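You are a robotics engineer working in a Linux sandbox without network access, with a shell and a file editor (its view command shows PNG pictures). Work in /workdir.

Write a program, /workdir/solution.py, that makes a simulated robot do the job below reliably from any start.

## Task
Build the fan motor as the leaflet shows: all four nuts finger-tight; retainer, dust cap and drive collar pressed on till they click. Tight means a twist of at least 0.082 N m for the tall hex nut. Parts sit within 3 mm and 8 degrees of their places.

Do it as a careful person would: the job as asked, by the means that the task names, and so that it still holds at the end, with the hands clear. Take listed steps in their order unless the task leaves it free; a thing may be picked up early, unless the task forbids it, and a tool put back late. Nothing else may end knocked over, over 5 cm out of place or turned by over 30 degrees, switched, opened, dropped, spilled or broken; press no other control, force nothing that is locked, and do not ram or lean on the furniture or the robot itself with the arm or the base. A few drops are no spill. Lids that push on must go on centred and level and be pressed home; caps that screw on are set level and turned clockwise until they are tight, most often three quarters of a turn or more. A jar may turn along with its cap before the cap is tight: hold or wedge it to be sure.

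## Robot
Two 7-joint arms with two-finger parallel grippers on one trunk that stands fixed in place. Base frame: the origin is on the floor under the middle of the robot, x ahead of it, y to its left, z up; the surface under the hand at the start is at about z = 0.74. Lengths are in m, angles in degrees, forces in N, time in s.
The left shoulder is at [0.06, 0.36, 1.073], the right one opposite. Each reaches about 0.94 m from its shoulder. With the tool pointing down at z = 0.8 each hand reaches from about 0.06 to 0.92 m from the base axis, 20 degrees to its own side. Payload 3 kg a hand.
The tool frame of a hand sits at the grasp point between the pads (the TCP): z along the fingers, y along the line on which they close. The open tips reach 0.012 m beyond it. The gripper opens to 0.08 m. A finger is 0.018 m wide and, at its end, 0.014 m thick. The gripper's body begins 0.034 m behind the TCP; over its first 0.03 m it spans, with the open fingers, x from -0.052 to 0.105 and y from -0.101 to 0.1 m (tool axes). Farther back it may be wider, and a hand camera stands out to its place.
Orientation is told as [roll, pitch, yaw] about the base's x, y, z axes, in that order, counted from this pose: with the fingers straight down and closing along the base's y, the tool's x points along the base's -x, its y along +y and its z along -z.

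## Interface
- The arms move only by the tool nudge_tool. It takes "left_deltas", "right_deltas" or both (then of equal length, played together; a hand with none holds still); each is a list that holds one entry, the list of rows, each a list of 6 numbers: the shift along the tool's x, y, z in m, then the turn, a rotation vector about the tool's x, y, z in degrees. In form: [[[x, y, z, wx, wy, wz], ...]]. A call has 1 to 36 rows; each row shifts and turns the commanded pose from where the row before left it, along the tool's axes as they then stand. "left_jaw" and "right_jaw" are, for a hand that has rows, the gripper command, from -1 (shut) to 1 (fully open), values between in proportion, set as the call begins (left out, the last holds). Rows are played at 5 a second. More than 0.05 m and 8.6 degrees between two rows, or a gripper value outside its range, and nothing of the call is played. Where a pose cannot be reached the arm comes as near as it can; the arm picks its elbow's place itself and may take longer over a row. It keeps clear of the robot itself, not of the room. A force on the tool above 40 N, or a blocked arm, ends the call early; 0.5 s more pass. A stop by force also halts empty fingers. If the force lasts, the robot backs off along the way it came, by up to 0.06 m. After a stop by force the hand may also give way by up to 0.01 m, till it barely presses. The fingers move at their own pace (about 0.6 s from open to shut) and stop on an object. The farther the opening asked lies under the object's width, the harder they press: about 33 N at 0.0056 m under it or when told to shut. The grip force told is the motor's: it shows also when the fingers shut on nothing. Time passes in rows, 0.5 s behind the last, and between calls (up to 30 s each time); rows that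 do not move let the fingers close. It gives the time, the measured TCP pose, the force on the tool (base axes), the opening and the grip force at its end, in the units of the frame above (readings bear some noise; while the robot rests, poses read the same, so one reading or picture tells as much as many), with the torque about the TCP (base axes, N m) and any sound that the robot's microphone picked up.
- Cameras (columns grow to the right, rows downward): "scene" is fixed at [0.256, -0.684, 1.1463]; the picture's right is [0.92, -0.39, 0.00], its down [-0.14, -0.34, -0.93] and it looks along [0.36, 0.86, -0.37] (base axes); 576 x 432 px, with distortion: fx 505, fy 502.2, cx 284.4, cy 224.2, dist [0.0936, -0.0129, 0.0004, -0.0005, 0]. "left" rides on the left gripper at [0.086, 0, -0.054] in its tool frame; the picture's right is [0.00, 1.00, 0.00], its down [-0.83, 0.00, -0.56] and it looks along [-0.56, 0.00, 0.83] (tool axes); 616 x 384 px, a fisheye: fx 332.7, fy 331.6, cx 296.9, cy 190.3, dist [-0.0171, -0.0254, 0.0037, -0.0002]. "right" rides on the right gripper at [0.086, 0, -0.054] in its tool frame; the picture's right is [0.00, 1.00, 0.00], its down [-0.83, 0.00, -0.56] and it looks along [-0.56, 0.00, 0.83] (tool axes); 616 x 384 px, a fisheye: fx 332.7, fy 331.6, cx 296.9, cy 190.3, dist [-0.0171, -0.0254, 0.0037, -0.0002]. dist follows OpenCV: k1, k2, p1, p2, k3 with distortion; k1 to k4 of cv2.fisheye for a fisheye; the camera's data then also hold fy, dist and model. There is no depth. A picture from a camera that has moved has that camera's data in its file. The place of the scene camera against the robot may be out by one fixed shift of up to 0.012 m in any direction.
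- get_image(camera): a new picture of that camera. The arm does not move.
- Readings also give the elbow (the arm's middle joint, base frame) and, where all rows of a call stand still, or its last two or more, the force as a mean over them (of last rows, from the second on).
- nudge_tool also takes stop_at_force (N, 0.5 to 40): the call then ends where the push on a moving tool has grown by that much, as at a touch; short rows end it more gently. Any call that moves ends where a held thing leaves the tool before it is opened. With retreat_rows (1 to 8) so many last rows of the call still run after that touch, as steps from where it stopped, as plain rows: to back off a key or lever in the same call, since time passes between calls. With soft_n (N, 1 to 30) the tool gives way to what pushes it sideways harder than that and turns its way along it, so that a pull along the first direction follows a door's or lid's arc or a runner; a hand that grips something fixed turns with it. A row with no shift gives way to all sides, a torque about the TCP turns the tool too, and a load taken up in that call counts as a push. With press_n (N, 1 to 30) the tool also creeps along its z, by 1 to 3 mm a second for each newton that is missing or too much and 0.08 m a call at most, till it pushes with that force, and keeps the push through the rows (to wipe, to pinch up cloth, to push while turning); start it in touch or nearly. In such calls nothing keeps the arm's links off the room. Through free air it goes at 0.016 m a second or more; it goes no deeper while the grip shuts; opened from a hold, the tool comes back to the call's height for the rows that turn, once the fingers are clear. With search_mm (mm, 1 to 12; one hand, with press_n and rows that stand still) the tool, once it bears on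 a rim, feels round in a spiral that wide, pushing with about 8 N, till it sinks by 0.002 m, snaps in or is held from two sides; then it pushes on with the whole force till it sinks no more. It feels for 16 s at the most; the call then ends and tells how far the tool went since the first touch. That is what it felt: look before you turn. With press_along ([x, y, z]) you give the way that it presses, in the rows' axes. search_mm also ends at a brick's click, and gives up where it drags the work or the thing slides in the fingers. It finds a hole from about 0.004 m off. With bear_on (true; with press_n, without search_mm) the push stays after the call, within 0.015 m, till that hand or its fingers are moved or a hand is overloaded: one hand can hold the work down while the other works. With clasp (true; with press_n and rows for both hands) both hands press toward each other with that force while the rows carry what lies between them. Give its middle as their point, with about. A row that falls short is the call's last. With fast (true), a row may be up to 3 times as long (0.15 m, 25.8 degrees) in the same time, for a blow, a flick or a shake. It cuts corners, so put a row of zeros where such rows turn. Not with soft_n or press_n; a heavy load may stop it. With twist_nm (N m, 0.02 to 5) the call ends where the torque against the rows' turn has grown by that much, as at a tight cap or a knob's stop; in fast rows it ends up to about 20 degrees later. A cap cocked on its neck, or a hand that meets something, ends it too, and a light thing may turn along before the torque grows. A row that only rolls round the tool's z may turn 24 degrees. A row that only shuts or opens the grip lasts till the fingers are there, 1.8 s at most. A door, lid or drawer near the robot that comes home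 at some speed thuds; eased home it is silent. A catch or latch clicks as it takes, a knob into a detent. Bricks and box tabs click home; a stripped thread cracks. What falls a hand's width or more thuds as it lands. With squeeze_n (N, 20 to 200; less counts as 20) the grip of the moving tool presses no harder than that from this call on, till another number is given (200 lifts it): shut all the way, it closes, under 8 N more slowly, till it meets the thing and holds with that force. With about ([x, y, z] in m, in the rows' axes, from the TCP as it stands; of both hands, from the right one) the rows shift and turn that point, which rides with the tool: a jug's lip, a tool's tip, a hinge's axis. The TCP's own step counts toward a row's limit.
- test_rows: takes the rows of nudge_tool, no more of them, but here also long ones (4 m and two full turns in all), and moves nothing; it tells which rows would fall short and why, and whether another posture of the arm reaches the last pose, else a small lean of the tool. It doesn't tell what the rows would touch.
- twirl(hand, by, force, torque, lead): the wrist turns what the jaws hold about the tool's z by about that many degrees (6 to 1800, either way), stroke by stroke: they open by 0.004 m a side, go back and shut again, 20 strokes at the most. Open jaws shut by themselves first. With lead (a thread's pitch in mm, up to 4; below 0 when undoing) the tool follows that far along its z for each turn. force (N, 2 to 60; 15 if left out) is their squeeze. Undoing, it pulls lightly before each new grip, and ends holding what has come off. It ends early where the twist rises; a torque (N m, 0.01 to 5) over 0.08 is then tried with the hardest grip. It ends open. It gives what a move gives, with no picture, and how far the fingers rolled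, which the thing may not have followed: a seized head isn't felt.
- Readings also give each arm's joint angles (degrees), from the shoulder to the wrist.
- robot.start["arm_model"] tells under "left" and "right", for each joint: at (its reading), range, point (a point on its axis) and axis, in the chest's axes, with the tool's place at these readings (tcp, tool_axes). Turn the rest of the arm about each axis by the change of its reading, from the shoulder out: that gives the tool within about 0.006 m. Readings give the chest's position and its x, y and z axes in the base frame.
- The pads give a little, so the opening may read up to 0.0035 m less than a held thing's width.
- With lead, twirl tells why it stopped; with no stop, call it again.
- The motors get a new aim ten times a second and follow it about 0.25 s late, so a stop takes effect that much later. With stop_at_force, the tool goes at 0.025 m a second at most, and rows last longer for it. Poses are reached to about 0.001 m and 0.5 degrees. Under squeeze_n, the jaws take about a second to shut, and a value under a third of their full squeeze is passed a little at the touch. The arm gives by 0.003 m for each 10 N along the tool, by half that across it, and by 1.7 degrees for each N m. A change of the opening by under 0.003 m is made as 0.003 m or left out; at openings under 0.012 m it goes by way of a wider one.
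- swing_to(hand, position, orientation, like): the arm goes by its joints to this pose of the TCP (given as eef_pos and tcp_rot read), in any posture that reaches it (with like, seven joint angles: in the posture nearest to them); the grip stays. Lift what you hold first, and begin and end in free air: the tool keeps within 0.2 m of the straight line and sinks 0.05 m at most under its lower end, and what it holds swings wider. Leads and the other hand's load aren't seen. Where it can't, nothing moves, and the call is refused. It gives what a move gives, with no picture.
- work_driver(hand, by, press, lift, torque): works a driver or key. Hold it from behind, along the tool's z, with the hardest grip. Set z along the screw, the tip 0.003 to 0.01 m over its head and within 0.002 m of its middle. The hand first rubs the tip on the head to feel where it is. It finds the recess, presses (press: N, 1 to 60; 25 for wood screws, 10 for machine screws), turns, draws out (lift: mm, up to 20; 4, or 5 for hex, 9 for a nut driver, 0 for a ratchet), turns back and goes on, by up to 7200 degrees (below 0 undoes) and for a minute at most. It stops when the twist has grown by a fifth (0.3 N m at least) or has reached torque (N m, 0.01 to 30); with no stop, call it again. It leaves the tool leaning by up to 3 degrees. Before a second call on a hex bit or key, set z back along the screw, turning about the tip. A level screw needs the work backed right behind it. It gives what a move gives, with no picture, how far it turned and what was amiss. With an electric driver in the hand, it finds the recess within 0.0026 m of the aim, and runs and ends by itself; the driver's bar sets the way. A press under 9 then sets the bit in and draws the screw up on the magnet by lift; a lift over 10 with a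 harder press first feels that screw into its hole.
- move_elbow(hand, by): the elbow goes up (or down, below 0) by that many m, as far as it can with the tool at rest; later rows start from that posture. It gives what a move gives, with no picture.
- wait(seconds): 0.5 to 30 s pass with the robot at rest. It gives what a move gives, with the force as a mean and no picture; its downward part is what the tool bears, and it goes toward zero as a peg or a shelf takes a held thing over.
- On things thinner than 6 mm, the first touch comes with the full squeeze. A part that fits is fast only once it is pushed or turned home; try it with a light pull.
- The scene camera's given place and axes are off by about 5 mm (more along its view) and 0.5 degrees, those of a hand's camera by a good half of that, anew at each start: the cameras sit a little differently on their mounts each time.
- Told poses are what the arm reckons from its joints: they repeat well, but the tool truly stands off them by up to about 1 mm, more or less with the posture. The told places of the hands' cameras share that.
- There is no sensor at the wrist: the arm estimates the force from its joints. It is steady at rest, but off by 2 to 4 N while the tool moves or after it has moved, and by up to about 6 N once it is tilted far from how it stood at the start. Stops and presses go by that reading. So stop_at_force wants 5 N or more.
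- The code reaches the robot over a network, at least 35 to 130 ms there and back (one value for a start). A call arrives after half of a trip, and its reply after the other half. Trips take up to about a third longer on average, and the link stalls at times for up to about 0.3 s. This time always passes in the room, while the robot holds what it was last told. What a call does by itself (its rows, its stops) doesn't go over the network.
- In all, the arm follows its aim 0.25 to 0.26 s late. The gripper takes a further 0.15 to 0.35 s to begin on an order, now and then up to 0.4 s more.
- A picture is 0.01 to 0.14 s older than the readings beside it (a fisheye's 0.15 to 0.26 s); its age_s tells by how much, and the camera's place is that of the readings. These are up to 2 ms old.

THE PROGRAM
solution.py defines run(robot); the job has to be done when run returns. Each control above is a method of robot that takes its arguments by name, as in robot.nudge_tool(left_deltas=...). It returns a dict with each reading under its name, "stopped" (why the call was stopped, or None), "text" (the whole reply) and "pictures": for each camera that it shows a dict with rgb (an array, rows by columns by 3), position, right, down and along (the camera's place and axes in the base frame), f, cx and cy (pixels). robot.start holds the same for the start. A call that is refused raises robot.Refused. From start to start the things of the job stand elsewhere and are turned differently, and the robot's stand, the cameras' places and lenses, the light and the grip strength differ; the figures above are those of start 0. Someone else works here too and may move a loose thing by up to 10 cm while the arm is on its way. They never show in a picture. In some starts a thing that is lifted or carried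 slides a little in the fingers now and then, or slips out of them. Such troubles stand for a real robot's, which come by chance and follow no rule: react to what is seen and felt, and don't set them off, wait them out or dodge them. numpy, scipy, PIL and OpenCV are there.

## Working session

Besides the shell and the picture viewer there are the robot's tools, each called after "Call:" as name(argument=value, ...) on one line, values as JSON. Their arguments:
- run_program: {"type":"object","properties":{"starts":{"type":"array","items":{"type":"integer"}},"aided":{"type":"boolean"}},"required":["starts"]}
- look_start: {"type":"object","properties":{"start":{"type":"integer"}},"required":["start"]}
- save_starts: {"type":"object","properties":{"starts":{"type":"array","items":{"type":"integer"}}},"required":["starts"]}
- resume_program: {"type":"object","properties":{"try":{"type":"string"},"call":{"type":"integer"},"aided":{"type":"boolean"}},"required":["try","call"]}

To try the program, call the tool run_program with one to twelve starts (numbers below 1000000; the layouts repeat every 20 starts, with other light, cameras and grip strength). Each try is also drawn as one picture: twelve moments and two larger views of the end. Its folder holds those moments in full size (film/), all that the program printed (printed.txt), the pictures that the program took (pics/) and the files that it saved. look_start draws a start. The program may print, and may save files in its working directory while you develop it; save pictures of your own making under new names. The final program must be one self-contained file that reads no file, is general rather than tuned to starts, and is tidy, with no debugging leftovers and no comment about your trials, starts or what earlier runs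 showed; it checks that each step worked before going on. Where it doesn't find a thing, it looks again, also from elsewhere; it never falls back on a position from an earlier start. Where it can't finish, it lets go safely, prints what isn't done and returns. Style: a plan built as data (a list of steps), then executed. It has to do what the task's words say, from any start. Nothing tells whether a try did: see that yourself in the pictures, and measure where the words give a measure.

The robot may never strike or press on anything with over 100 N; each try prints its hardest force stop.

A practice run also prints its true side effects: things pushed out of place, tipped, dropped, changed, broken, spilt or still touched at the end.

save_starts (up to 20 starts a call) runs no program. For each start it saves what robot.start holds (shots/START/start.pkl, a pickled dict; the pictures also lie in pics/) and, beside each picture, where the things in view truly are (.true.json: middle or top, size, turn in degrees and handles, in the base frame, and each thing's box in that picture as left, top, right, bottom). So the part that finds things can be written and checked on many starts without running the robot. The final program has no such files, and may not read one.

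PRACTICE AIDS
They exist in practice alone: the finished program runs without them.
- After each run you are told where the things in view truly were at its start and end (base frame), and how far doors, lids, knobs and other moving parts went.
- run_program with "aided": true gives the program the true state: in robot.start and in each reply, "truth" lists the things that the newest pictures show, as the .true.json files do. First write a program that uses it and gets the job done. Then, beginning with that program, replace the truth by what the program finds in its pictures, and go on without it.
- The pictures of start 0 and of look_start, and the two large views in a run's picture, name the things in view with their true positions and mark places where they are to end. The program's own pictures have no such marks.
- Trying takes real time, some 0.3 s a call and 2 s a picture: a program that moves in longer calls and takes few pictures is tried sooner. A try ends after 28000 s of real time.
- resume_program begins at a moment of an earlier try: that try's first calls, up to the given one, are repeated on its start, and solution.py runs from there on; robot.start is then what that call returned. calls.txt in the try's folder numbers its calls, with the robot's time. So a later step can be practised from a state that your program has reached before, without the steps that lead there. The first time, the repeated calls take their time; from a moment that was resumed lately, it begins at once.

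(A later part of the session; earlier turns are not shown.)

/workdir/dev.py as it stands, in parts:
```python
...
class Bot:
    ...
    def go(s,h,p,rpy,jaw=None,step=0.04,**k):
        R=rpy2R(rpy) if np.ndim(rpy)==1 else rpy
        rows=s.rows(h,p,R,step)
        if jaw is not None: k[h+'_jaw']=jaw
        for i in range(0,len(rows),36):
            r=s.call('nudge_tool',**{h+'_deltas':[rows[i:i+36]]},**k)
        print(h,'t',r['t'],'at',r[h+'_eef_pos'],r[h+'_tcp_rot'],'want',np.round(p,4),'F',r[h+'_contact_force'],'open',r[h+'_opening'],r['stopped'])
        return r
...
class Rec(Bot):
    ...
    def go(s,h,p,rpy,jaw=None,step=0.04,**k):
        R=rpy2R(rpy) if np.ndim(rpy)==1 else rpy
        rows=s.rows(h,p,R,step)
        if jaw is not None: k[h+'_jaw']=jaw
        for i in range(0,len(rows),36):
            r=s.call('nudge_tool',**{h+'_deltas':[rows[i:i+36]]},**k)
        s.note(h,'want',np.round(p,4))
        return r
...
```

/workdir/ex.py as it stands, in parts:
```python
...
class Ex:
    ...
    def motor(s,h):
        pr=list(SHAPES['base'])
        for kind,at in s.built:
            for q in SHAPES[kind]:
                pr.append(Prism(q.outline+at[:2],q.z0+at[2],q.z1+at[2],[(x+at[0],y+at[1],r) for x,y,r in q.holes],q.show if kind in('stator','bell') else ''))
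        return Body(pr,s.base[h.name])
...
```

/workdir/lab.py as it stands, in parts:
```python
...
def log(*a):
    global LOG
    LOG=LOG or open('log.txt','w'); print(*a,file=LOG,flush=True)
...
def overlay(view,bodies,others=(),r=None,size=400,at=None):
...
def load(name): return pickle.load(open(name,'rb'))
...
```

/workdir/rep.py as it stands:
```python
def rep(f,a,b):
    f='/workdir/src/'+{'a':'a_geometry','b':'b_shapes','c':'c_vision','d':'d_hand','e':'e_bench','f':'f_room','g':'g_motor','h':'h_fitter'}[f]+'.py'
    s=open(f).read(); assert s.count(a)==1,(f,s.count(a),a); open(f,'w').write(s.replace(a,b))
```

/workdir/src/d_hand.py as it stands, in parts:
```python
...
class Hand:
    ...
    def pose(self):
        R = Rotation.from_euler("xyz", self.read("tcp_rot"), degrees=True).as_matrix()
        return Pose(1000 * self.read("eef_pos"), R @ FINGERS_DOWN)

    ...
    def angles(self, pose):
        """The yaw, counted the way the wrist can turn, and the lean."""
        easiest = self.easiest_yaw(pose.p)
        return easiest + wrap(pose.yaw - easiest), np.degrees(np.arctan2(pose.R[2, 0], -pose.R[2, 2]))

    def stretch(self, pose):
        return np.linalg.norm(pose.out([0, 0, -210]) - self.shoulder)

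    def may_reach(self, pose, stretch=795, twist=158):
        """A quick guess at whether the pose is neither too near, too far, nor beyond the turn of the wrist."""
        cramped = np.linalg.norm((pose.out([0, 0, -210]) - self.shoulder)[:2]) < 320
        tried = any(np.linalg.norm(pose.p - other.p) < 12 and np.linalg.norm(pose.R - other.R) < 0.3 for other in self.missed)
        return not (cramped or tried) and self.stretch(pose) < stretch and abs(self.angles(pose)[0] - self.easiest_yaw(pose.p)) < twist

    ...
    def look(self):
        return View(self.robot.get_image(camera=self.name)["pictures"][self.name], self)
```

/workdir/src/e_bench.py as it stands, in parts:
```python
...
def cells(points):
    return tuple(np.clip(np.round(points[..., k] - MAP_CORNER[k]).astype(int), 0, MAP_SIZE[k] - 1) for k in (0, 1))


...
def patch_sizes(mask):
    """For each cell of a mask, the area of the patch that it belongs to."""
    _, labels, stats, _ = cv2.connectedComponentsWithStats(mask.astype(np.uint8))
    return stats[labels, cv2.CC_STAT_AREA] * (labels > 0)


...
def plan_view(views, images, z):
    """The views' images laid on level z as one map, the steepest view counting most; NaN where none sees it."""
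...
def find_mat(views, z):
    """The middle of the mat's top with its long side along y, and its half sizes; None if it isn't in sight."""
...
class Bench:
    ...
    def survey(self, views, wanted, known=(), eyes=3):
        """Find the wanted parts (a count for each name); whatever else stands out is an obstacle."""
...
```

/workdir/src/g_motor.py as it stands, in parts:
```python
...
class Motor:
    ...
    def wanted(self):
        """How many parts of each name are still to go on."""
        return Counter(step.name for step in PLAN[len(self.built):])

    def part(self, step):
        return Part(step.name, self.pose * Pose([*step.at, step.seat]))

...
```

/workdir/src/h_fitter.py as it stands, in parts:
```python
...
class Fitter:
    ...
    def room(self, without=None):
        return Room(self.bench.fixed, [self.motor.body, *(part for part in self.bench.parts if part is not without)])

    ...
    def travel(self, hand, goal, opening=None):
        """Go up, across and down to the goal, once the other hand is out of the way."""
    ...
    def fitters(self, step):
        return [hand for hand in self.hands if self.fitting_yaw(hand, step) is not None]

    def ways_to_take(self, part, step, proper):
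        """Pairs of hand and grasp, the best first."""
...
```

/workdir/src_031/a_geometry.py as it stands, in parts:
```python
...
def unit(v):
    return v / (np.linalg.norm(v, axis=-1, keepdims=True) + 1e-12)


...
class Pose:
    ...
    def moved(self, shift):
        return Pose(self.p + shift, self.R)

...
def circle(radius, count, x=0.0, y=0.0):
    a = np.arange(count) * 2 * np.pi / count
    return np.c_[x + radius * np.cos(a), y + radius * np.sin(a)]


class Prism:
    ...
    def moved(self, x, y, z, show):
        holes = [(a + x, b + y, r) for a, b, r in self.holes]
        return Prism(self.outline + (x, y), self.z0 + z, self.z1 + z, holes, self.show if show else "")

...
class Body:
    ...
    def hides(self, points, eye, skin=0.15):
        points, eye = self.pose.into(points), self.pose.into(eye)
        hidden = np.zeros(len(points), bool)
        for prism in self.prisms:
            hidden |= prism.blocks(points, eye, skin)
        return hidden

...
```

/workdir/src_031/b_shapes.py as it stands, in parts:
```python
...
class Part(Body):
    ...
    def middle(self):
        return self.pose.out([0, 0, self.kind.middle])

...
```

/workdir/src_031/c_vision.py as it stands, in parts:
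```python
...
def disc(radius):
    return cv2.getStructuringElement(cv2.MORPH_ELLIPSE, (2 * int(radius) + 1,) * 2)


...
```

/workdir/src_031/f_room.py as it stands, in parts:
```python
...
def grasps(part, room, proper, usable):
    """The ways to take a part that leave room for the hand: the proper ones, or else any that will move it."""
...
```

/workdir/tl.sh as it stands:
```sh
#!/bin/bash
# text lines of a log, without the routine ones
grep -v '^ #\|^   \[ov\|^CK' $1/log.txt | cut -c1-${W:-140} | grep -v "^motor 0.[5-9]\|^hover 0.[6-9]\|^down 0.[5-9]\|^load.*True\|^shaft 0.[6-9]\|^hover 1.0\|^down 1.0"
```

```bash
cd /workdir; echo == 44; tail -32 runs/033_start44/log.txt | cut -c1-260; echo == 46; grep -n -B14 -A6 "passed its limit" runs/033_start46/log.txt | grep -v "\[ov" | cut -c1-200 | head -50
```

```text
== 44
 #132 l  [780.2, 97.3, 805.1] [0.5, -30.0, -90.3] F [1.7, -2.0, 2.0] Mz 0.16 o 40.0 0.1  
 #135 l  [779.6, 97.4, 884.6] [0.2, -30.0, -90.1] F [2.6, -0.6, -0.9] Mz 0.14 o 40.0 0.0  
 #136 l  [827.2, 79.7, 885.9] [-0.1, -25.2, -20.2] F [0.4, 1.9, 0.3] Mz -0.1 o 40.0 0.0 {'left_jaw': 0.0} 
 #137 l  [826.9, 80.2, 852.4] [0.0, -25.2, -20.2] F [1.1, -0.3, -0.6] Mz -0.11 o 40.0 0.1  
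 #138 l  [827.2, 79.1, 852.4] [0.0, -25.2, -20.2] F [1.0, -0.5, -0.7] Mz -0.11 o 40.0 0.2  
 #141 l  [826.8, 79.0, 919.8] [0.0, -25.2, -20.2] F [1.1, 1.6, -2.3] Mz -0.14 o 40.0 0.1  
 #142 l  [826.9, 78.7, 919.9] [0.0, -25.2, 49.8] F [-0.5, -0.7, -1.4] Mz -0.13 o 40.0 0.1 {'left_jaw': 0.0} 
 #143 l  [828.0, 78.7, 881.0] [0.0, -25.1, 49.6] F [1.7, 0.5, -1.9] Mz -0.14 o 40.0 0.0  
 #145 l  [827.5, 79.1, 915.7] [0.1, -25.1, 49.6] F [0.1, 2.0, -3.6] Mz -0.12 o 40.0 0.1  
 #146 l  [459.6, 499.7, 1003.1] [0.0, -0.3, -0.3] F [1.7, -0.2, 0.0] Mz 0.06 o 40.0 0.0  
UNTWIST left [ 41.3 -31.4 -59.4 145.6 -32.7  56.    5.3] [-0.3 -0.4  0. ]
 #147 l  [460.6, 500.5, 1002.9] [0.1, -0.2, -0.1] F [0.7, -1.0, -0.1] Mz 0.14 o 40.0 0.1  
 #148 l swing_to [460.0, 500.3, 1002.6] [-0.1, 0.0, -0.2] F [0.4, 1.1, 0.3] Mz 0.13 o 40.0 0.1 {'position': [0.4599, 0.5001, 1.0030999999999999], 'orientation': [0, 0, 0], 'like': [-19.290046219188735, -20, 0, 145, 0, 55, -19.290046219188735]} 
 #149 l  [460.0, 500.2, 1003.8] [0.0, 0.0, -0.2] F [0.6, 1.3, 0.1] Mz 0.11 o 40.0 0.1  
untwisted [-21.7 -16.2   2.4 147.    0.9  49.2 -20.2] [0.1 0.1 0.7]
 #150 l  [460.0, 500.1, 1003.7] [0.0, 0.0, -0.2] F [0.5, 1.2, 0.1] Mz 0.11 o 40.0 0.1  
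 #152 r  [421.3, -363.9, 810.1] [0.2, -0.1, -70.7] F [1.0, -1.5, -0.7] Mz 0.1 o 39.6 0.2 {'right_jaw': 0.0} 
 #153 r  [421.4, -363.5, 810.1] [0.2, 0.0, -70.5] F [0.9, -1.3, -1.1] Mz 0.08 o 39.6 0.2  
 #156 r  [421.7, -363.0, 809.9] [0.2, 0.0, -0.2] F [0.6, -0.4, -1.5] Mz 0.02 o 39.6 0.0 {'right_jaw': 0.0} 
 #157 r  [421.7, -363.2, 809.9] [0.2, -0.1, -0.5] F [0.7, -0.6, -1.5] Mz 0.05 o 39.6 0.1  
 #160 r  [421.5, -363.9, 810.0] [0.1, 0.0, 69.7] F [-0.2, 0.0, -2.4] Mz 0.09 o 39.6 0.1 {'right_jaw': 0.0} 
 #161 r  [421.5, -363.8, 810.0] [0.1, 0.0, 69.5] F [-0.2, 0.0, -2.5] Mz 0.11 o 39.6 0.0  
 #163 r  [459.4, -500.4, 1003.7] [-0.1, -0.1, 0.1] F [0.4, -0.8, -2.0] Mz 0.04 o 39.6 0.1  
 #164 r  [459.2, -500.2, 1003.4] [-0.1, -0.1, 0.2] F [0.3, -0.8, -2.0] Mz 0.04 o 39.6 0.1  
 #166 l  [801.5, 77.0, 883.7] [-0.3, -24.9, -91.0] F [-0.5, 0.8, 1.2] Mz 0.16 o 40.0 0.0 {'left_jaw': 0.0} 
 #167 l  [803.2, 77.3, 826.2] [1.3, -24.8, -91.2] F [3.0, -0.4, 1.4] Mz -0.02 o 40.0 0.0  ['stopped in row 5 (left hand): the force on the tool passed its limit at 40 N (the readings are from after the stop); the commanded pose is now the measured one']
 #168 l  [803.6, 77.1, 883.2] [-0.2, -24.7, -90.6] F [2.3, -0.8, -1.4] Mz 0.1 o 40.0 0.0  
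 #169 l  [460.7, 500.9, 1004.3] [0.0, 0.2, -0.1] F [0.2, -0.7, 0.3] Mz 0.06 o 40.0 0.1  
 #170 l  [461.0, 500.7, 1004.3] [0.0, 0.2, -0.1] F [0.3, -0.7, 0.4] Mz 0.07 o 40.0 0.0  
 #171 l  [460.5, 499.2, 1002.9] [0.0, 0.2, -0.1] F [0.4, -0.3, -0.4] Mz 0.08 o 40.0 0.0  
 #172 r  [459.3, -500.0, 1003.6] [-0.1, -0.1, 0.2] F [1.0, -2.0, -0.6] Mz 0.07 o 39.6 0.0  
 #173 r  [459.3, -500.0, 1003.6] [-0.1, -0.1, 0.2] F [1.0, -1.9, -0.6] Mz 0.09 o 39.6 0.2  
== 46
2389-CK 16 1968
2390- #1970 r  [598.1, 179.3, 886.7] [-0.3, -0.1, 139.5] F [0.8, -0.3, -1.6] Mz -0.49 o 21.3 0.1  
2391- #1971 r  [458.3, -499.7, 1001.3] [0.0, -0.2, 0.1] F [0.9, -0.6, -0.5] Mz -0.15 o 21.3 0.2  
2392- #1972 r  [457.4, -500.2, 1001.6] [0.0, -0.3, 0.1] F [1.4, -0.3, -0.7] Mz -0.2 o 21.3 0.1  
2393- #1973 r  [460.1, -499.7, 1003.2] [0.0, -0.3, 0.1] F [1.2, -1.4, -0.9] Mz -0.32 o 21.3 0.1  
2394-CHOICE bush [541.01 319.28 755.29] 0 left [-0.  0.] True 0.0
2395- #1975 l  [540.8, 318.6, 822.3] [0.0, 0.3, 0.1] F [-1.5, 1.5, 0.1] Mz -0.1 o 27.6 0.0 {'left_jaw': -0.3} 
2396- #1976 l  [540.9, 319.0, 822.6] [-0.1, 0.2, 0.1] F [-1.7, 1.8, 0.0] Mz -0.1 o 27.6 0.2  
2397-hover 0.93 [-0.21  0.07 -0.  ] [ 0.  -0.  -9.5]
2399- #1978 l  [540.7, 318.8, 817.9] [-0.1, 0.2, 0.0] F [-0.8, 2.1, 1.0] Mz -0.08 o 27.6 0.1  
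2400- #1979 l  [540.7, 319.3, 767.8] [-0.1, 0.2, 0.0] F [0.4, 1.0, 0.3] Mz -0.08 o 27.6 0.1 {'stop_at_force': 9} 
2401- #1980 l  [540.8, 319.4, 767.8] [-0.1, 0.2, 0.1] F [0.1, 0.1, 1.3] Mz -0.16 o 27.6 0.1  
2402-down 0.8 [ 0.1   0.23 -0.  ] [-0.38  0.14 19.51]
2403: #1982 l  [540.7, 319.3, 768.1] [0.0, 0.2, 0.1] F [-1.5, 1.6, 2.4] Mz -0.13 o 11.9 38.7 {'left_jaw': -1.0} ['stopped in row 1 (left hand): the force on the tool passed its limit at 42 N (the read
2404- #1983 l  [541.3, 319.3, 808.0] [-0.1, 0.2, 0.1] F [-0.8, 1.1, -0.1] Mz -0.13 o 11.9 37.6  
2405-load bush 0.8 slid 0.63 [ 0.12 -0.05 19.52] opening 11.9 37.6 True
2407- #1985 l  [540.8, 319.1, 894.2] [-0.1, 0.3, 0.1] F [-1.1, 1.6, -0.5] Mz -0.09 o 11.9 38.6  
2408- #1986 l  [621.5, 155.5, 894.5] [0.0, 0.2, 0.1] F [0.1, 2.4, 0.0] Mz -0.14 o 11.9 38.1  
2409- #1987 l  [622.1, 156.4, 892.5] [-0.1, 0.2, 0.1] F [-1.1, 1.5, -1.3] Mz -0.13 o 11.9 37.8  
```

```bash
cd /workdir && echo == 59; W=330 ./tl.sh runs/033_start59 | sed -n '/STEP washer/,$p' | head -40; echo == 41; W=260 ./tl.sh runs/033_start41 | tac | sed '/STEP felt/q' | tac | head -40
```

```text
== 59
STEP washer 306 505.0 06:54:21
CHOICE washer [496.11 450.63 757.51] 0 left [0. 0.] True 0.0
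peck 111.1 [0 0] [-0.06  0.56 -3.13] [ 0.5 -0.4 -0.9]
lowered [-0.58  0.27  0.27] [-0.5  0.8  0. ] False
find washer [0.93, 0.93] [ 0.05  0.12 41.88] -0.3
STEP spacer 335 547.8 06:55:23
CHOICE spacer [656.56 391.86 754.71] 0 left [-10. -20.] False 0.7
hover 0.44 [-0.83  0.09 -0.  ] [-0.    0.   -0.27]
doubtful [('bell', [627.0, 1.0, 759.0], 0, 135, np.float64(0.59)), ('cap', [458.0, -232.0, 753.0], 0, 172, np.float64(0.92)), ('felt ring', [423.0, 208.0, 751.0], 41, -179, np.float64(0.82))]
UNTWIST left [ 44.8 -34.7 -62.3 145.  -36.3  58.5   8.6] [-0.9 -0.6  1.2]
untwisted [-22.  -15.9   2.7 147.    1.   49.1 -20.2] [ 0.  -0.1 -0.8]
UNTWIST right [-52.9  28.8  60.8 147.7 -57.4  29.9 -29.9] [0.06 0.21 0.38]
untwisted [  1.3  12.   14.3 152.2 -10.3  16.5 -62.7] [-0.04 -0.39 -0.02]
after [('bell', [627.0, 1.0, 758.0], 0, -53, np.float64(0.81)), ('cap', [459.0, -232.0, 753.0], 0, 102, np.float64(0.79)), ('felt ring', [424.0, 208.0, 750.0], 41, 180, np.float64(0.85))]
inventory Counter() bell 627,1,758 /0 0.81; cap 459,-232,753 /0 0.79; collar 438,-88,753 /0 0.86; felt ring 424,208,750 /40 0.85; bush 535,250,755 /0 0.93; spacer 657,392,755 /0 0.83; nut 714,170,754 /0 0.80; sleeve 663,-188,757 /0 0.80; sleeve 465,24,757 /0 0.78; sleeve 767,90,757 /0 0.78; nut 791,-33,746 /0 0.75; nut 520,-126,
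doubtful [('felt ring', [423.0, 208.0, 750.0], 39, -180, np.float64(0.77))]
after [('felt ring', [424.0, 208.0, 750.0], 40, 179, np.float64(0.79))]
inventory Counter({'cap': 1}) bell 627,1,759 /0 0.69; collar 438,-88,753 /0 0.85; felt ring 424,208,750 /40 0.79; bush 535,250,755 /0 0.85; sleeve 663,-188,757 /0 0.84; spacer 657,392,755 /0 0.81; nut 677,-65,754 /0 0.80; nut 791,-33,746 /0 0.79; nut 714,170,754 /0 0.78; sleeve 560,-143,757 /0 0.75; sleeve 465,24,757 /0 0.71; nu
doubtful [('cap', [458.0, -232.0, 753.0], 0, 125, np.float64(0.91)), ('felt ring', [423.0, 208.0, 750.0], 39, -180, np.float64(0.83))]
after [('cap', [459.0, -232.0, 753.0], 0, 101, np.float64(0.81)), ('felt ring', [424.0, 208.0, 750.0], 41, 178, np.float64(0.83))]
inventory Counter() bell 628,-1,751 /0 0.70; cap 459,-232,753 /0 0.81; collar 438,-88,753 /0 0.82; felt ring 424,208,750 /41 0.83; bush 535,250,755 /0 0.94; sleeve 560,-143,757 /0 0.85; sleeve 663,-188,757 /0 0.83; nut 791,-32,746 /0 0.81; nut 677,-65,754 /0 0.78; spacer 656,392,755 /0 0.77; sleeve 767,90,757 /0 0.75; sleeve 465
CHOICE spacer [656.43 392.4  754.71] 0 left [-20. -20.] False 5.3
hover 0.51 [-0.69  0.04 -0.  ] [ 0.    0.   -2.25]
down 0.08 [-0.07  1.98 -0.  ] [10.83  1.74 19.99]
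UNTWIST right [-37.3  25.7  57.5 124.3 -16.5  61.9  31.7] [ 0.16 -0.61 -0.22]
untwisted [ -2.7  15.4  21.6 124.5   0.8  60.3  18.8] [ 0.06 -0.31  0.28]
doubtful [('cap', [458.0, -232.0, 753.0], 0, 79, np.float64(0.89)), ('felt ring', [423.0, 208.0, 750.0], 41, 178, np.float64(0.81))]
after [('cap', [458.0, -232.0, 753.0], 0, 57, np.float64(0.78)), ('felt ring', [423.0, 208.0, 750.0], 40, 179, np.float64(0.79))]
inventory Counter() bell 627,1,759 /0 0.63; cap 458,-232,753 /0 0.78; collar 438,-88,753 /0 0.84; felt ring 423,208,750 /40 0.79; bush 535,250,755 /0 0.91; spacer 657,392,755 /0 0.80; sleeve 465,24,757 /0 0.80; nut 714,170,754 /0 0.78; sleeve 663,-188,757 /0 0.74; sleeve 560,-143,757 /0 0.73; nut 521,-126,754 /0 0.73; nut 790,-3
UNTWIST left [ 119.    20.8 -138.6  146.1   17.5   51.5  -33. ] [0.7 0.2 0.4]
untwisted [-21.6 -16.2   2.3 147.2   0.6  48.8 -20. ] [-0.8  0.3 -0.2]
== 41
STEP felt ring 1301 2104.1 08:00:10
CHOICE felt ring [ 663.02 -164.65  752.34] 0 right [0. 0.] True 0.0
load felt ring 0.23 slid 0.9 [-0.88  0.41 15.35] opening 21.7 0.0 False
DROPPED felt ring [ 663.3 -165.3  802.5] 21.7
inventory Counter() cap 474,61,753 /0 0.91; felt ring 663,-164,752 /0 0.88; collar 690,-111,745 /0 0.76
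CHOICE felt ring [ 663.46 -164.38  752.35] 0 right [0. 0.] True 0.0
peck 111.1 [0 0] [ 0.29  0.43 -4.16] [-0.2 -1.2  1.1]
peck 79.5 [0 0] [ 0.47 -0.05 -3.26] [ 0.3 -1.3  0.6]
lowered [0.47 0.15 0.34] [-0.2 -1.8  0.6] False
find felt ring [0.37, 0.39] [ 0.21 -0.   70.93] 0.5
inventory Counter({'felt ring': 1}) cap 474,61,753 /0 0.84; collar 690,-111,745 /0 0.68
inventory Counter({'felt ring': 1}) cap 474,61,753 /0 0.96; collar 690,-111,745 /0 0.73
inventory Counter({'felt ring': 1}) cap 474,61,753 /0 0.90; collar 690,-111,745 /0 0.85
inventory Counter({'felt ring': 1}) cap 474,61,753 /0 0.87; collar 690,-111,745 /0 0.82
inventory Counter({'felt ring': 1}) cap 473,61,753 /0 0.84; collar 690,-111,745 /0 0.77
```

```bash
cd /workdir && grep "^doubtful\|^after\|^inventory" runs/033_start44/log.txt | cut -c1-600; grep -n "^ #" runs/033_start41/log.txt | awk -F'#' '{split($2,a," "); if (a[1]>=1385 && a[1]<=1420) print}' | cut -c1-150; ls runs/033_start41/vw | sort -n | tail -8;  ls runs/033_start59/vw | sort -n | tail -5; cat > t20.py <<'EOF'
from lab import *
ims=[]
for f in sys.argv[1:]:
    v,b,o=load(f); ims+=[np.vstack([overlay(v,b,o,size=330),overlay(v,[],o,r=90,size=330,at=b[0].pose.p)])]
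cv2.imwrite('x.png',np.hstack(ims)[:,:,::-1])
EOF
python3 t20.py $(ls runs/033_start41/vw/* | sort -t/ -k4 -n | tail -2) $(ls runs/033_start59/vw/*spacer_hover* | head -2)
```

```text
doubtful [('rotor', [772.0, 50.0, 776.0], 0, 172, np.float64(0.78)), ('cap', [762.0, -153.0, 753.0], 0, 22, np.float64(0.95)), ('retainer', [865.0, 65.0, 745.0], 0, -128, np.float64(0.44)), ('collar', [422.0, -363.0, 750.0], 39, -179, np.float64(0.86)), ('felt ring', [839.0, 63.0, 744.0], 0, -19, np.float64(0.41)), ('sleeve', [621.0, -388.0, 757.0], 0, 160, np.float64(0.87)), ('nut', [583.0, -401.0, 746.0], 90, -90, np.float64(0.78)), ('bush', [715.0, 59.0, 755.0], 0, -160, np.float64(0.65))]
1694: #1385 r  [536.4, 44.3, 893.3] [0.0, -0.1, 0.2] F [0.9, -1.1, -0.2] Mz -0.23 o 22.0 1.3  
1695: #1386 r  [536.1, 44.5, 893.3] [0.1, -0.1, 0.2] F [0.7, -1.3, -0.3] Mz -0.22 o 22.0 2.0  
1701: #1388 r  [535.6, 44.8, 878.9] [0.1, -0.1, 0.2] F [-0.3, -1.9, 1.2] Mz 0.0 o 22.0 1.6  
1702: #1389 r  [535.4, 45.1, 876.1] [0.1, -0.1, 0.2] F [-0.1, -2.2, 1.6] Mz 0.06 o 22.0 1.9  
1703: #1390 r  [534.8, 43.9, 874.9] [0.1, -0.1, 0.2] F [0.1, -2.4, 1.5] Mz 0.02 o 22.0 1.1  
1704: #1391 r  [535.2, 44.9, 875.7] [0.1, -0.1, 0.7] F [0.1, -1.7, 1.9] Mz 0.11 o 22.0 1.6  
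1705: #1392 r  [535.3, 45.1, 869.9] [0.1, -0.1, 0.7] F [-0.2, -1.2, 1.1] Mz 0.09 o 22.0 1.5  
1707: #1393 r  [536.5, 45.3, 846.3] [0.1, -0.1, 0.7] F [-0.3, -0.5, 0.8] Mz -0.12 o 21.9 0.9 {'stop_at_force': 9} 
1711: #1395 r  [536.9, 45.8, 844.1] [0.1, -0.1, 0.7] F [-0.7, -0.5, 1.2] Mz -0.13 o 21.9 1.1  
1712: #1396 r  [536.5, 45.0, 843.8] [0.1, -0.1, 0.7] F [-0.7, -0.8, 0.2] Mz 0.09 o 21.9 1.2  
1713: #1397 r  [536.9, 45.8, 843.4] [0.1, -0.1, 0.2] F [0.1, -1.5, 1.2] Mz -0.01 o 21.9 0.8  
1714: #1398 r  [536.8, 45.4, 839.2] [0.1, -0.1, 0.2] F [0.3, -1.3, 0.6] Mz -0.06 o 22.0 1.8  
1716: #1399 r  [536.8, 45.6, 834.6] [0.1, -0.1, 0.2] F [-0.2, -1.8, 0.6] Mz 0.1 o 22.0 1.6 {'stop_at_force': 6} 
1718: #1400 r  [536.9, 45.6, 834.8] [0.1, -0.1, 0.2] F [-0.4, -1.6, 0.6] Mz 0.11 o 22.0 1.1  
1719: #1401 r  [536.8, 45.6, 834.8] [0.1, -0.1, 0.2] F [-0.3, -1.8, 0.5] Mz 0.1 o 30.0 0.0 {'right_jaw': -0.24} 
1720: #1402 r  [536.6, 45.7, 885.2] [0.1, -0.1, 0.2] F [-0.8, -3.7, -1.7] Mz -0.12 o 30.0 0.0  
1724: #1404 r  [536.9, 45.8, 888.8] [0.1, -0.1, 0.2] F [-1.0, -3.4, -1.0] Mz -0.17 o 30.0 0.1  
1725: #1405 r  [416.9, -119.4, 899.5] [0.2, 20.0, -0.2] F [-0.7, -1.0, 2.3] Mz -0.33 o 19.9 0.0 {'right_jaw': -0.5} 
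1726: #1406 r  [417.2, -119.1, 899.5] [0.1, 20.0, -0.2] F [-0.8, -0.9, 2.4] Mz -0.31 o 19.9 0.1  
1727: #1408 r  [528.0, -119.7, 899.1] [0.2, 10.2, 0.0] F [0.7, -1.7, 2.7] Mz -0.25 o 19.9 0.1 {'right_jaw': -0.5} 
1728: #1409 r  [527.7, -119.6, 899.3] [0.2, 10.1, 0.0] F [0.5, -1.7, 2.9] Mz -0.27 o 19.9 0.1  
1729: #1411 r  [617.8, -119.2, 899.7] [0.1, 0.0, 0.1] F [-0.6, -0.9, 0.1] Mz -0.21 o 19.9 0.1 {'right_jaw': -0.5} 
1730: #1412 r  [617.6, -119.3, 899.6] [0.1, -0.1, 0.1] F [-0.5, -0.9, 0.0] Mz -0.19 o 19.9 0.0  
1731: #1414 r  [617.6, -288.5, 899.9] [0.2, -0.1, 0.1] F [-0.7, -1.1, 0.0] Mz 0.02 o 19.9 0.0 {'right_jaw': -0.5} 
1732: #1415 r  [617.7, -288.6, 899.5] [0.1, -0.1, 0.1] F [-1.3, -1.6, -0.2] Mz -0.02 o 19.9 0.1  
1733: #1417 r  [527.6, -289.1, 898.9] [0.2, 9.8, 0.1] F [-1.2, -1.2, 0.7] Mz -0.25 o 19.9 0.1 {'right_jaw': -0.5} 
1734: #1418 r  [527.8, -289.0, 899.1] [0.2, 9.9, 0.1] F [-1.2, -1.0, 0.9] Mz -0.25 o 19.9 0.1  
1735: #1420 r  [417.1, -289.1, 898.9] [0.1, 19.9, 0.0] F [0.8, -1.9, 1.4] Mz -0.17 o 19.9 0.1 {'right_jaw': -0.5} 
1306_felt_ring_hover.pkl
1314_felt_ring_load.pkl
1375_felt_ring_hover.pkl
1383_felt_ring_load.pkl
1387_felt_ring_load.pkl
1387_shaft.pkl
1394_felt_ring_load.pkl
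1403_find.pkl
324_shaft.pkl
324_washer_load.pkl
335_find.pkl
340_spacer_hover.pkl
587_spacer_hover.pkl
```

View /workdir/x.png

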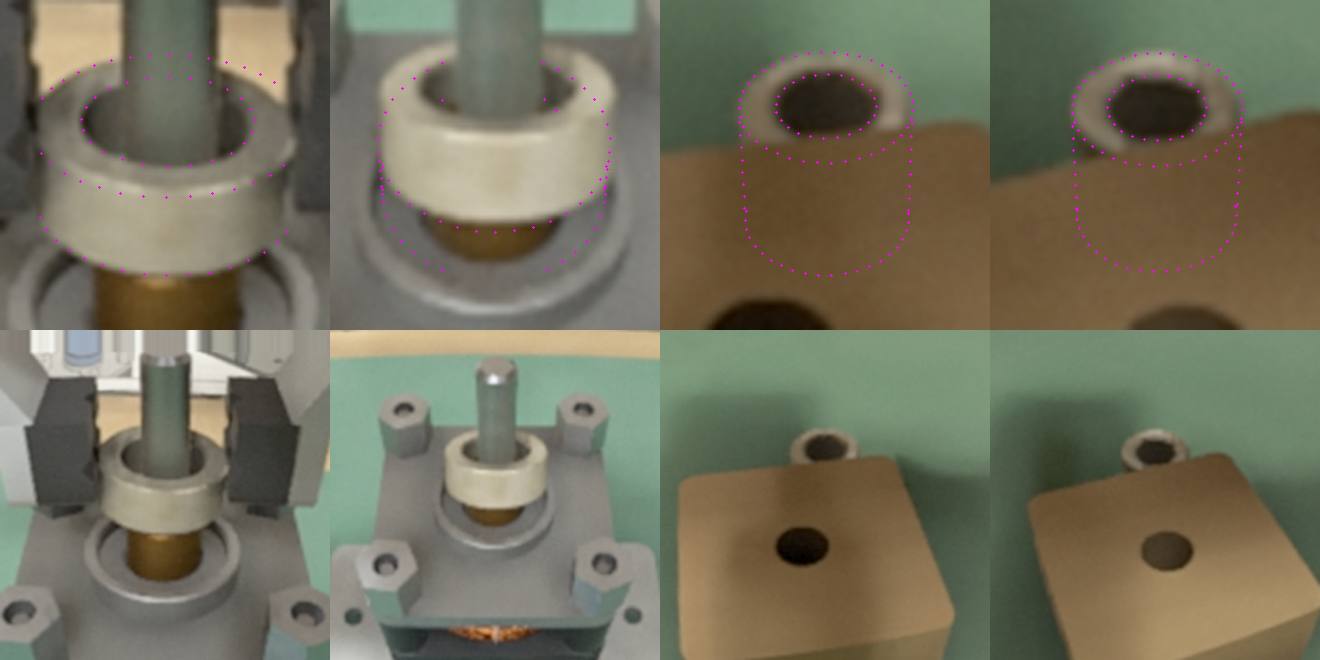

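```bash
cd /workdir && ls runs/033_start44/film runs/033_start44/pics | tail -32 | tr '\n' ' '; python3 - <<'EOF'
import cv2,glob,numpy as np
fs=sorted(glob.glob('runs/033_start44/film/*'))
print([cv2.imread(f).shape for f in fs[-4:]])
ps=sorted(glob.glob('runs/033_start44/pics/*left.png'))
a=[cv2.resize(cv2.imread(f),(616,462)) for f in fs[6:8]+fs[-3:-1]]
b=[cv2.imread(f)[::-1,::-1] for f in ps[-3:-1]]
cv2.imwrite('x.png',np.vstack([np.hstack(a[:2]),np.hstack(a[2:]),np.hstack(b)]))
EOF
```

```text
104_left.json 104_left.png 107_left.json 107_left.png 109_left.json 109_left.png 111_left.json 111_left.png 117_left.json 117_left.png 123_left.json 123_left.png 128_left.json 128_left.png 137_right.json 137_right.png 143_right.json 143_right.png 148_right.json 148_right.png 156_left.json 156_left.png 163_left.json 163_left.png 168_left.json 168_left.png 180_right.json 180_right.png 184_right.json 184_right.png 188_right.json 188_right.png [(400, 640, 3), (400, 640, 3), (400, 640, 3), (400, 640, 3)]
```

View /workdir/x.png

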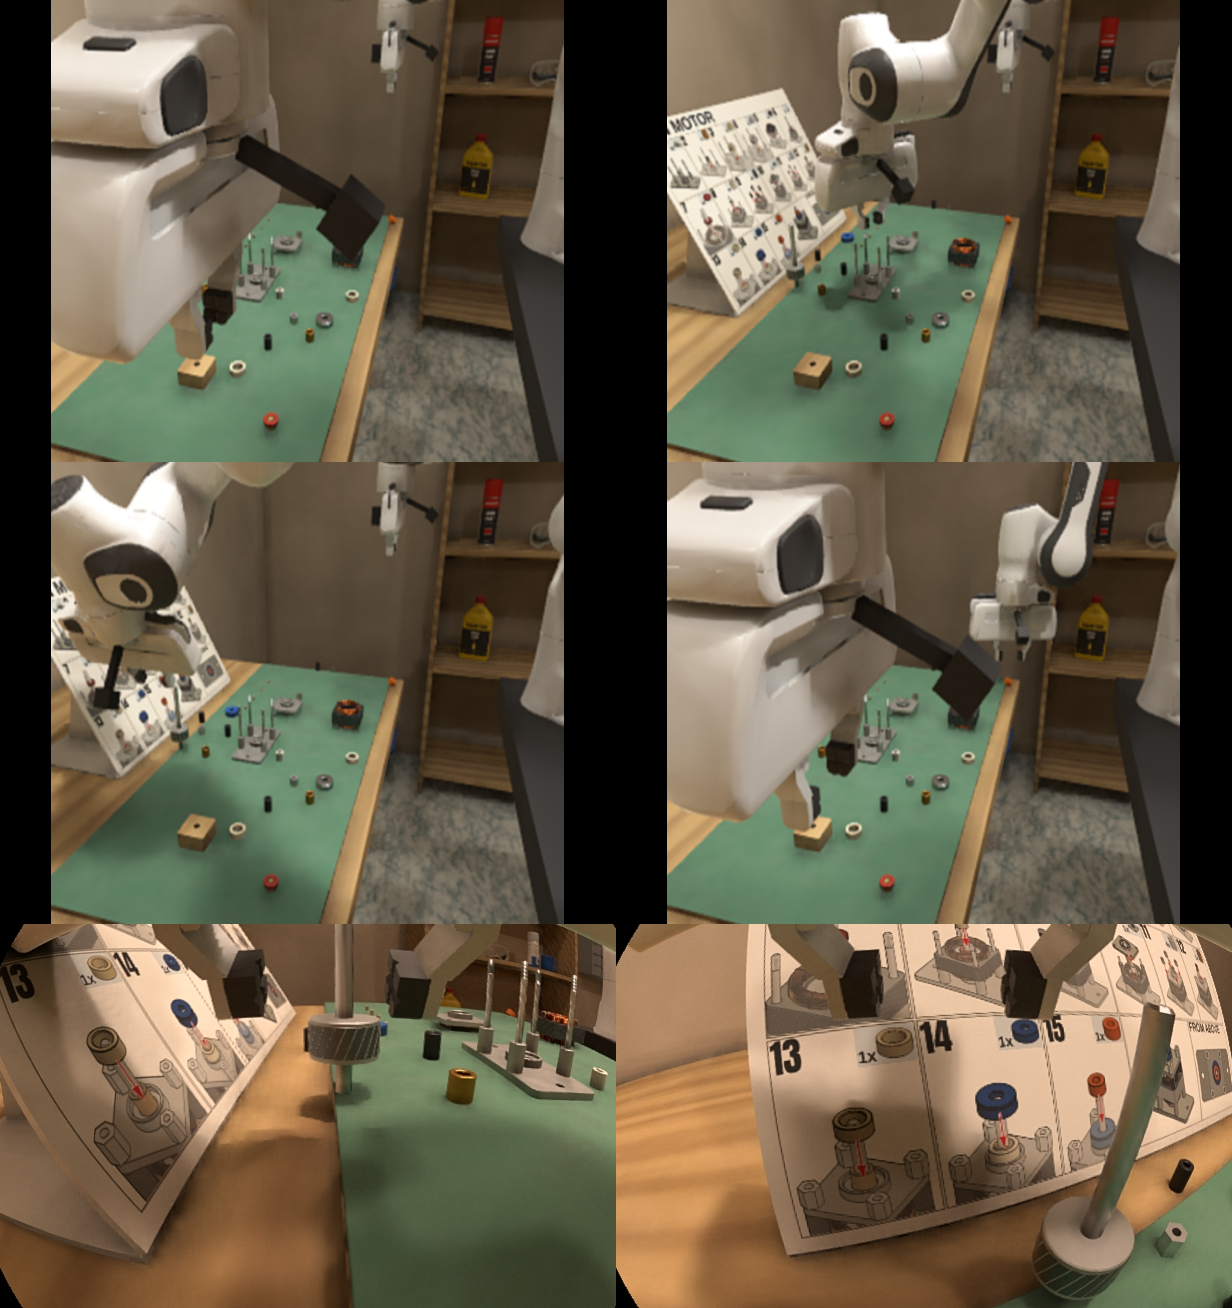

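```bash
cd /workdir && grep -h "^calibrate" runs/033_start44/log.txt | cut -c1-220; grep -h "^calibrate" runs/03[13]_*/log.txt | awk '{print $4}' | sort -n | head -8 | tr '\n' ' '; grep -c . runs/033_start44/log.txt; grep "^ #" runs/033_start44/log.txt | awk '{print $1,$2,$3,$4,$5,$6,$7,$8}' | awk 'NR%2==0' | head -48 | tr '\n' '|'; ls runs/033_start44/pics/*.png | wc -l; cat runs/033_start44/pics/104_left.json | tr -d ' \n' | cut -c1-600
```

```text
calibrate right base 0.83 [636.99   0.24 747.9 ] r[  -0.24   -0.08 -179.89] [-1.42 -0.1   0.93] [-0.82  0.34  1.81] r[-0.01  0.22 -0.07]
calibrate left base 0.86 [636.85   0.28 747.67] r[  0.04  -0.2  179.96] [2.16 3.27 0.75] [ 1.93 -2.74 -0.24] r[-0.08  0.4   0.23]
0.74 0.74 0.76 0.76 0.78 0.78 0.79 0.79 122
#2 r [459.2, -499.7, 1003.7] [0.0, 0.0, 0.1]|#4 l [470.0, 250.0, 1050.3] [0.0, -0.1, 0.0]|#7 l [460.2, 500.4, 1003.3] [0.0, -0.1, 0.0]|#9 r [469.2, -149.0, 1050.0] [-0.2, 0.0, -0.1]|#12 r [515.9, -42.9, 900.2] [0.1, 20.0, 0.0]|#15 r [625.5, -43.5, 899.7] [0.0, 10.1, 0.1]|#18 r [716.1, -43.2, 900.3] [0.2, 0.1, 0.2]|#21 r [715.8, -142.6, 900.4] [0.2, 0.1, 0.2]|#24 r [625.7, -142.6, 899.8] [0.1, 10.1, -0.1]|#27 r [515.7, -142.0, 900.4] [0.1, 19.9, -0.1]|#30 r [515.6, -241.2, 899.8] [0.1, 19.9, -0.1]|#33 r [625.3, -241.0, 900.0] [-0.1, 10.0, -0.1]|#36 r [717.1, -241.9, 900.4] [0.2, 0.0, -0.1]|#39 r [716.5, -340.6, 900.5] [0.3, -0.1, 0.0]|#42 r [626.4, -341.0, 900.2] [-0.2, 9.8, 0.0]|#45 r [516.7, -340.3, 900.4] [0.1, 19.8, 0.0]|#48 r [459.9, -500.6, 1003.4] [-0.1, 0.1, 0.0]|#50 l [516.7, 55.8, 900.3] [0.4, 19.9, 0.2]|#53 l [627.5, 56.6, 900.2] [0.1, 9.9, 0.0]|#56 l [717.0, 56.2, 900.4] [0.0, 0.2, -0.1]|#59 l [458.7, 501.0, 1003.2] [-0.3, 0.1, -0.1]|#61 r [637.5, -0.6, 900.8] [-0.2, 0.3, 32.0]|#64 r [636.9, -0.4, 860.6] [0.1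, -0.1, 127.0]|#68 r [636.9, -0.5, 871.1] [0.0, -19.8, 32.0]|#72 r [636.6, -0.4, 860.7] [0.1, 0.2, -62.9]|#76 r [636.5, -0.2, 887.8] [0.1, 24.9, -63.1]|#78 r [460.0, -500.5, 1003.7] [-0.1, -0.1, 0.1]|#80 l [636.5, 0.9, 900.0] [0.3, -0.1, -32.0]|#84 l [636.8, 0.8, 866.1] [-0.3, 25.0, 63.0]|#88 l [636.0, 1.6, 861.0] [0.2, -0.1, -31.9]|#92 l [636.3, 1.6, 866.3] [0.2, 25.1, -126.9]|#96 l [771.2, 50.8, 883.4] [0.0, 0.1, -93.5]|#100 l [771.4, 51.2, 882.6] [0.0, 0.2, -93.6]|#102 l [772.0, 50.8, 840.7] [0.0, -0.1, -23.5]|#106 l [771.2, 50.9, 883.3] [0.0, 0.0, 46.6]|#109 l [771.3, 51.2, 882.5] [0.1, 0.0, 46.4]|#111 l [459.3, 500.8, 1002.9] [0.2, -0.3, 0.1]|#114 r [762.6, -153.1, 860.4] [-0.2, -0.1, -53.5]|#118 r [761.6, -153.4, 883.9] [-0.2, -0.1, -53.5]|#120 r [761.9, -153.0, 812.6] [-0.2, 0.2, 16.2]|#124 r [761.8, -153.2, 905.8] [0.0, 0.3, 86.7]|#127 r [761.5, -153.4, 903.0] [0.0, 0.3, 86.5]|#129 r [459.5, -499.9, 1003.7] [0.1, 0.1, 0.3]|#132 l [780.2, 97.3, 805.1] [0.5, -30.0, -90.3]|#136 l [827.2, 79.7, 885.9] [-0.1, -25.2, -20.2]|#138 l [827.2, 79.1, 852.4] [0.0, -25.2, -20.2]|#142 l [826.9, 78.7, 919.9] [0.0, -25.2, 49.8]|#145 l [827.5, 79.1, 915.7] [0.1, -25.1, 49.6]|46
{"position":[0.552,0.0536,0.8924],"right":[0.5278,0.8493,-0.0016],"down":[0.4959,-0.3068,0.8124],"along":[0.6894,-0.4296,-0.5832],"f":332.7,"cx":296.9,"cy":190.3,"fy":331.6,"dist":[-0.0171,-0.0254,0.0037,-0.0002],"model":"fisheye","age_s":0.222}
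```

```bash
cd /workdir && cat > t21.py <<'EOF'
import cv2,glob,numpy as np
np.set_printoptions(precision=2,suppress=True,linewidth=200)
def col(f):
    t=cv2.GaussianBlur(np.sqrt(cv2.imread(f)[:,:,::-1].astype(np.float32)+8),(0,0),0.7)
    r,g,b=np.moveaxis(2*np.log(t),-1,0); return np.dstack([r-g,b-g,(r+g+b)/3])
def seed(c):
    s=cv2.blur(c,(9,9))[::3,::3].reshape(-1,3)
    green=s[(s[:,0]+s[:,1]<-0.3)&(s[:,1]<0.1)]
    ref=np.median(green[green[:,0]<np.percentile(green[:,0],5)+0.12],0) if len(green) else np.zeros(3)
    return ref,np.mean(np.linalg.norm(s[:,:2]-ref[:2],axis=1)<0.15)
out=[]
for d in sorted(glob.glob('runs/03[13]_*')):
    for h in('left','right'):
        fs=sorted(glob.glob(d+f'/pics/*{h}.png'),key=lambda f:int(f.split('/')[-1].split('_')[0]))
        fs=[f for f in fs if not f.split('/')[-1].startswith('000')]
        rs=np.array([np.r_[seed(col(f))] for f in fs[:40:3]]); c=col(fs[0])
        old=((c[...,0]<-0.2)&(c[...,1]<-0.05)).mean()
        out.append((rs[0,0],f'{d[14:]}{h[0]} first {rs[0]} old {old:.2f} spread {rs[:,:3].min(0)-rs[0,:3]} {rs[:,:3].max(0)-rs[0,:3]}'))
out.sort(); print('\n'.join(o[1] for o in out[:4]+out[-8:])); 
EOF
python3 t21.py
```

```text
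32r first [-0.35 -0.18  4.79  0.4 ] old 0.41 spread [-0.   -0.01 -0.68] [0.01 0.   0.  ]
38r first [-0.35 -0.18  4.89  0.32] old 0.32 spread [ 0.   -0.01 -0.52] [0.02 0.   0.  ]
52l first [-0.33 -0.18  4.7   0.33] old 0.33 spread [-0.   -0.02 -0.29] [0.01 0.   0.03]
23l first [-0.33 -0.17  4.8   0.34] old 0.35 spread [ 0.   -0.03 -0.71] [0.03 0.   0.  ]
43l first [-0.25 -0.24  4.82  0.34] old 0.33 spread [-0.01 -0.02 -0.56] [0.02 0.   0.  ]
59l first [-0.25 -0.27  4.76  0.4 ] old 0.38 spread [ 0.   -0.02 -0.8 ] [0.04 0.   0.  ]
46r first [-0.25 -0.23  4.88  0.31] old 0.30 spread [-0.01 -0.01 -0.25] [0.01 0.   0.  ]
43r first [-0.24 -0.28  4.84  0.28] old 0.27 spread [-0.   -0.11 -1.14] [0.05 0.   0.  ]
54l first [-0.24 -0.24  4.86  0.36] old 0.34 spread [-0.01 -0.04 -0.71] [0.02 0.   0.  ]
31r first [-0.22 -0.27  4.83  0.31] old 0.28 spread [-0.   -0.01 -0.27] [0.01 0.   0.  ]
46l first [-0.22 -0.23  4.84  0.4 ] old 0.33 spread [-0.   -0.04 -0.73] [0.03 0.   0.  ]
44l first [-0.15 -0.31  4.75  0.33] old 0.00 spread [ 0.   -0.01 -0.29] [0.01 0.   0.  ]
```

```bash
cd /workdir && cp -r src src_033 && python3 - <<'EOF'
from rep import rep
rep('c','''MAT_COLOUR = (-0.4, -0.25, 4.7)


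''','')
rep('c','''    @cached_property
    def colours(self):
        """Redness, blueness and lightness of each pixel, as logarithms and counted from the mat's."""
        red, green, blue = np.moveaxis(2 * np.log(self.tones), -1, 0)
        colours = np.dstack([red - green, blue - green, (red + green + blue) / 3])
        mat = (colours[..., 0] < -0.2) & (colours[..., 1] < -0.05)
        return colours - (np.median(colours[mat], axis=0) if mat.mean() > 0.02 else np.float32(MAT_COLOUR))
''','''    @property
    def raw_colours(self):
        """Redness, blueness and lightness of each pixel, as logarithms."""
        red, green, blue = np.moveaxis(2 * np.log(self.tones), -1, 0)
        return np.dstack([red - green, blue - green, (red + green + blue) / 3])

    def greenest(self):
        """The raw colour of the greenest tenth of the picture."""
        colours = cv2.blur(self.raw_colours, (9, 9)).reshape(-1, 3)
        return np.median(colours[np.argsort(colours[:, :2].max(1))[:len(colours) // 10]], axis=0)

    @cached_property
    def colours(self):
        """The colours counted from the mat's, which rids them of the camera's cast and exposure."""
        colours, usual = self.raw_colours, self.hand.mat_colour
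        mat = np.linalg.norm(colours[..., :2] - usual[:2], axis=-1) < 0.14
        return colours - (np.median(colours[mat], axis=0) if mat.mean() > 0.02 else usual)
''')
rep('d','''        self.mount = self.told_mount
''','''        self.mount, self.mat_colour = self.told_mount, None  # its camera's true place, and how that sees the mat
''')
rep('h','''                views.append(hand.look())
            mat = find_mat(views, MAT_LEVEL)''','''                views.append(hand.look())
                hand.mat_colour = views[-1].greenest()
            mat = find_mat(views, MAT_LEVEL)''')
rep('e','''                    if part.score > enough and wanted[part.name] and not taken[cells(part.middle)]:''',
'''                    spot = cells(part.middle)
                    if part.score > max(enough, 0.58 * clutter[spot]) and wanted[part.name] and not taken[spot]:''')
rep('e','''        slopes = np.minimum(''','''        rest |= cv2.morphologyEx(np.uint8(patch_sizes(rest) > 20000), cv2.MORPH_CLOSE, disc(20))  # what parts hide of a big thing
        slopes = np.minimum(''')
rep('h','''                    self.travel(hand, pose, opening=40)
''','''                    self.travel(hand, pose.moved(vec(z=35)), opening=40)
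                    hand.go(pose, pace=5, rest=3, stop_at_force=10)
''')
rep('f','''    def travel_height(''','''    def hides(self, point, eye):
        line = point + np.outer(np.arange(4, 100, 2), unit(eye - point))
        return (self.heights[cells(line)] > line[:, 2]).any()

    def travel_height(''')
rep('h','''        hands, motor, ways = self.fitters(step) if proper else self.hands, self.motor.body, []

        def usable(pose):
            eye = pose.out(hands[0].mount.p) + vec(z=55)
            return any(hand.may_reach(pose) for hand in hands) and not motor.hides(part.middle[None], eye, -5)[0]

        for grasp in grasps(part, self.room(without=part), proper, usable):
            for hand in (hand for hand in hands if hand.may_reach(grasp.pose)):
                effort = abs(hand.angles(grasp.pose)[0]) / 50 + max(0, hand.stretch(grasp.pose) - 740) / 15
''','''        hands, room, motor, ways = self.fitters(step) if proper else self.hands, self.room(without=part), self.motor.body, []

        def usable(pose):
            eye = pose.out(hands[0].mount.p) + vec(z=55)
            return any(hand.may_reach(pose) for hand in hands) and not motor.hides(part.middle[None], eye, -5)[0]

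        for grasp in grasps(part, room, proper, usable):
            for hand in (hand for hand in hands if hand.may_reach(grasp.pose)):
                effort = abs(hand.angles(grasp.pose)[0]) / 50 + max(0, hand.stretch(grasp.pose) - 740) / 15
                effort += 10 * room.hides(part.middle, grasp.pose.out(hand.mount.p))
''')
EOF
cat >> lab.py <<'EOF'
def _hs(s,d):
    s.__dict__.update(d); s.__dict__.setdefault('missed',[]); s.__dict__.setdefault('mat_colour',np.float32([-0.28,-0.22,4.7]))
Hand.__setstate__=_hs
EOF
cat > t22.py <<'EOF'
from lab import *
import lab
lab.log=lambda *a:None
F,_=load('runs/033_start59/ck6.pkl'); ims=[]
for k in (1,2,3,4,5):
    views,B,M=load(f'runs/033_start59/survey{k}.pkl'); 
    B.survey(views,M.wanted,[M.body]); F.bench=B
    p=[p for p in B.parts if p.name=='spacer'][0]
    for proper in (True,False):
        w=F.ways_to_take(p,PLAN[6],proper); print(k,proper,len(w),[(h.name[0],np.round(h.angles(g.pose)).tolist(),round(g.cost,1),round(g.opening)) for h,g in w[:4]])
    i,j=cells(p.middle); R=F.room(without=p)
    rgb=np.nan_to_num(plan_view(views,[v.rgb.astype(np.float32) for v in views],B.mat.p[2]+6))[i-70:i+50,j-60:j+60].astype(np.uint8)
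    h=np.clip((R.heights[i-70:i+50,j-60:j+60]-748)*8,0,255).astype(np.uint8); h=np.dstack([h]*3); cv2.circle(h,(60,70),7,(255,0,0),1)
    ims.append(cv2.resize(np.vstack([rgb[::-1,::-1],h[::-1,::-1]]),None,fx=2.2,fy=2.2))
cv2.imwrite('x.png',np.hstack(ims)[:,:,::-1])
EOF
python3 t22.py
```

```text
1 True 0 []
1 False 27 [('l', [-10.0, 10.0], 1.9, 28), ('l', [-190.0, 20.0], 0.7, 28), ('l', [-190.0, 25.0], 0.9, 28), ('l', [-190.0, 15.0], 1.3, 28)]
2 True 0 []
2 False 0 []
3 True 0 []
3 False 0 []
4 True 0 []
4 False 7 [('l', [-10.0, 30.0], np.float64(8.7), 28), ('l', [-10.0, 35.0], np.float64(9.0), 28), ('l', [-10.0, 25.0], np.float64(9.3), 28), ('l', [-10.0, 40.0], np.float64(10.4), 28)]
5 True 0 []
5 False 0 []
```

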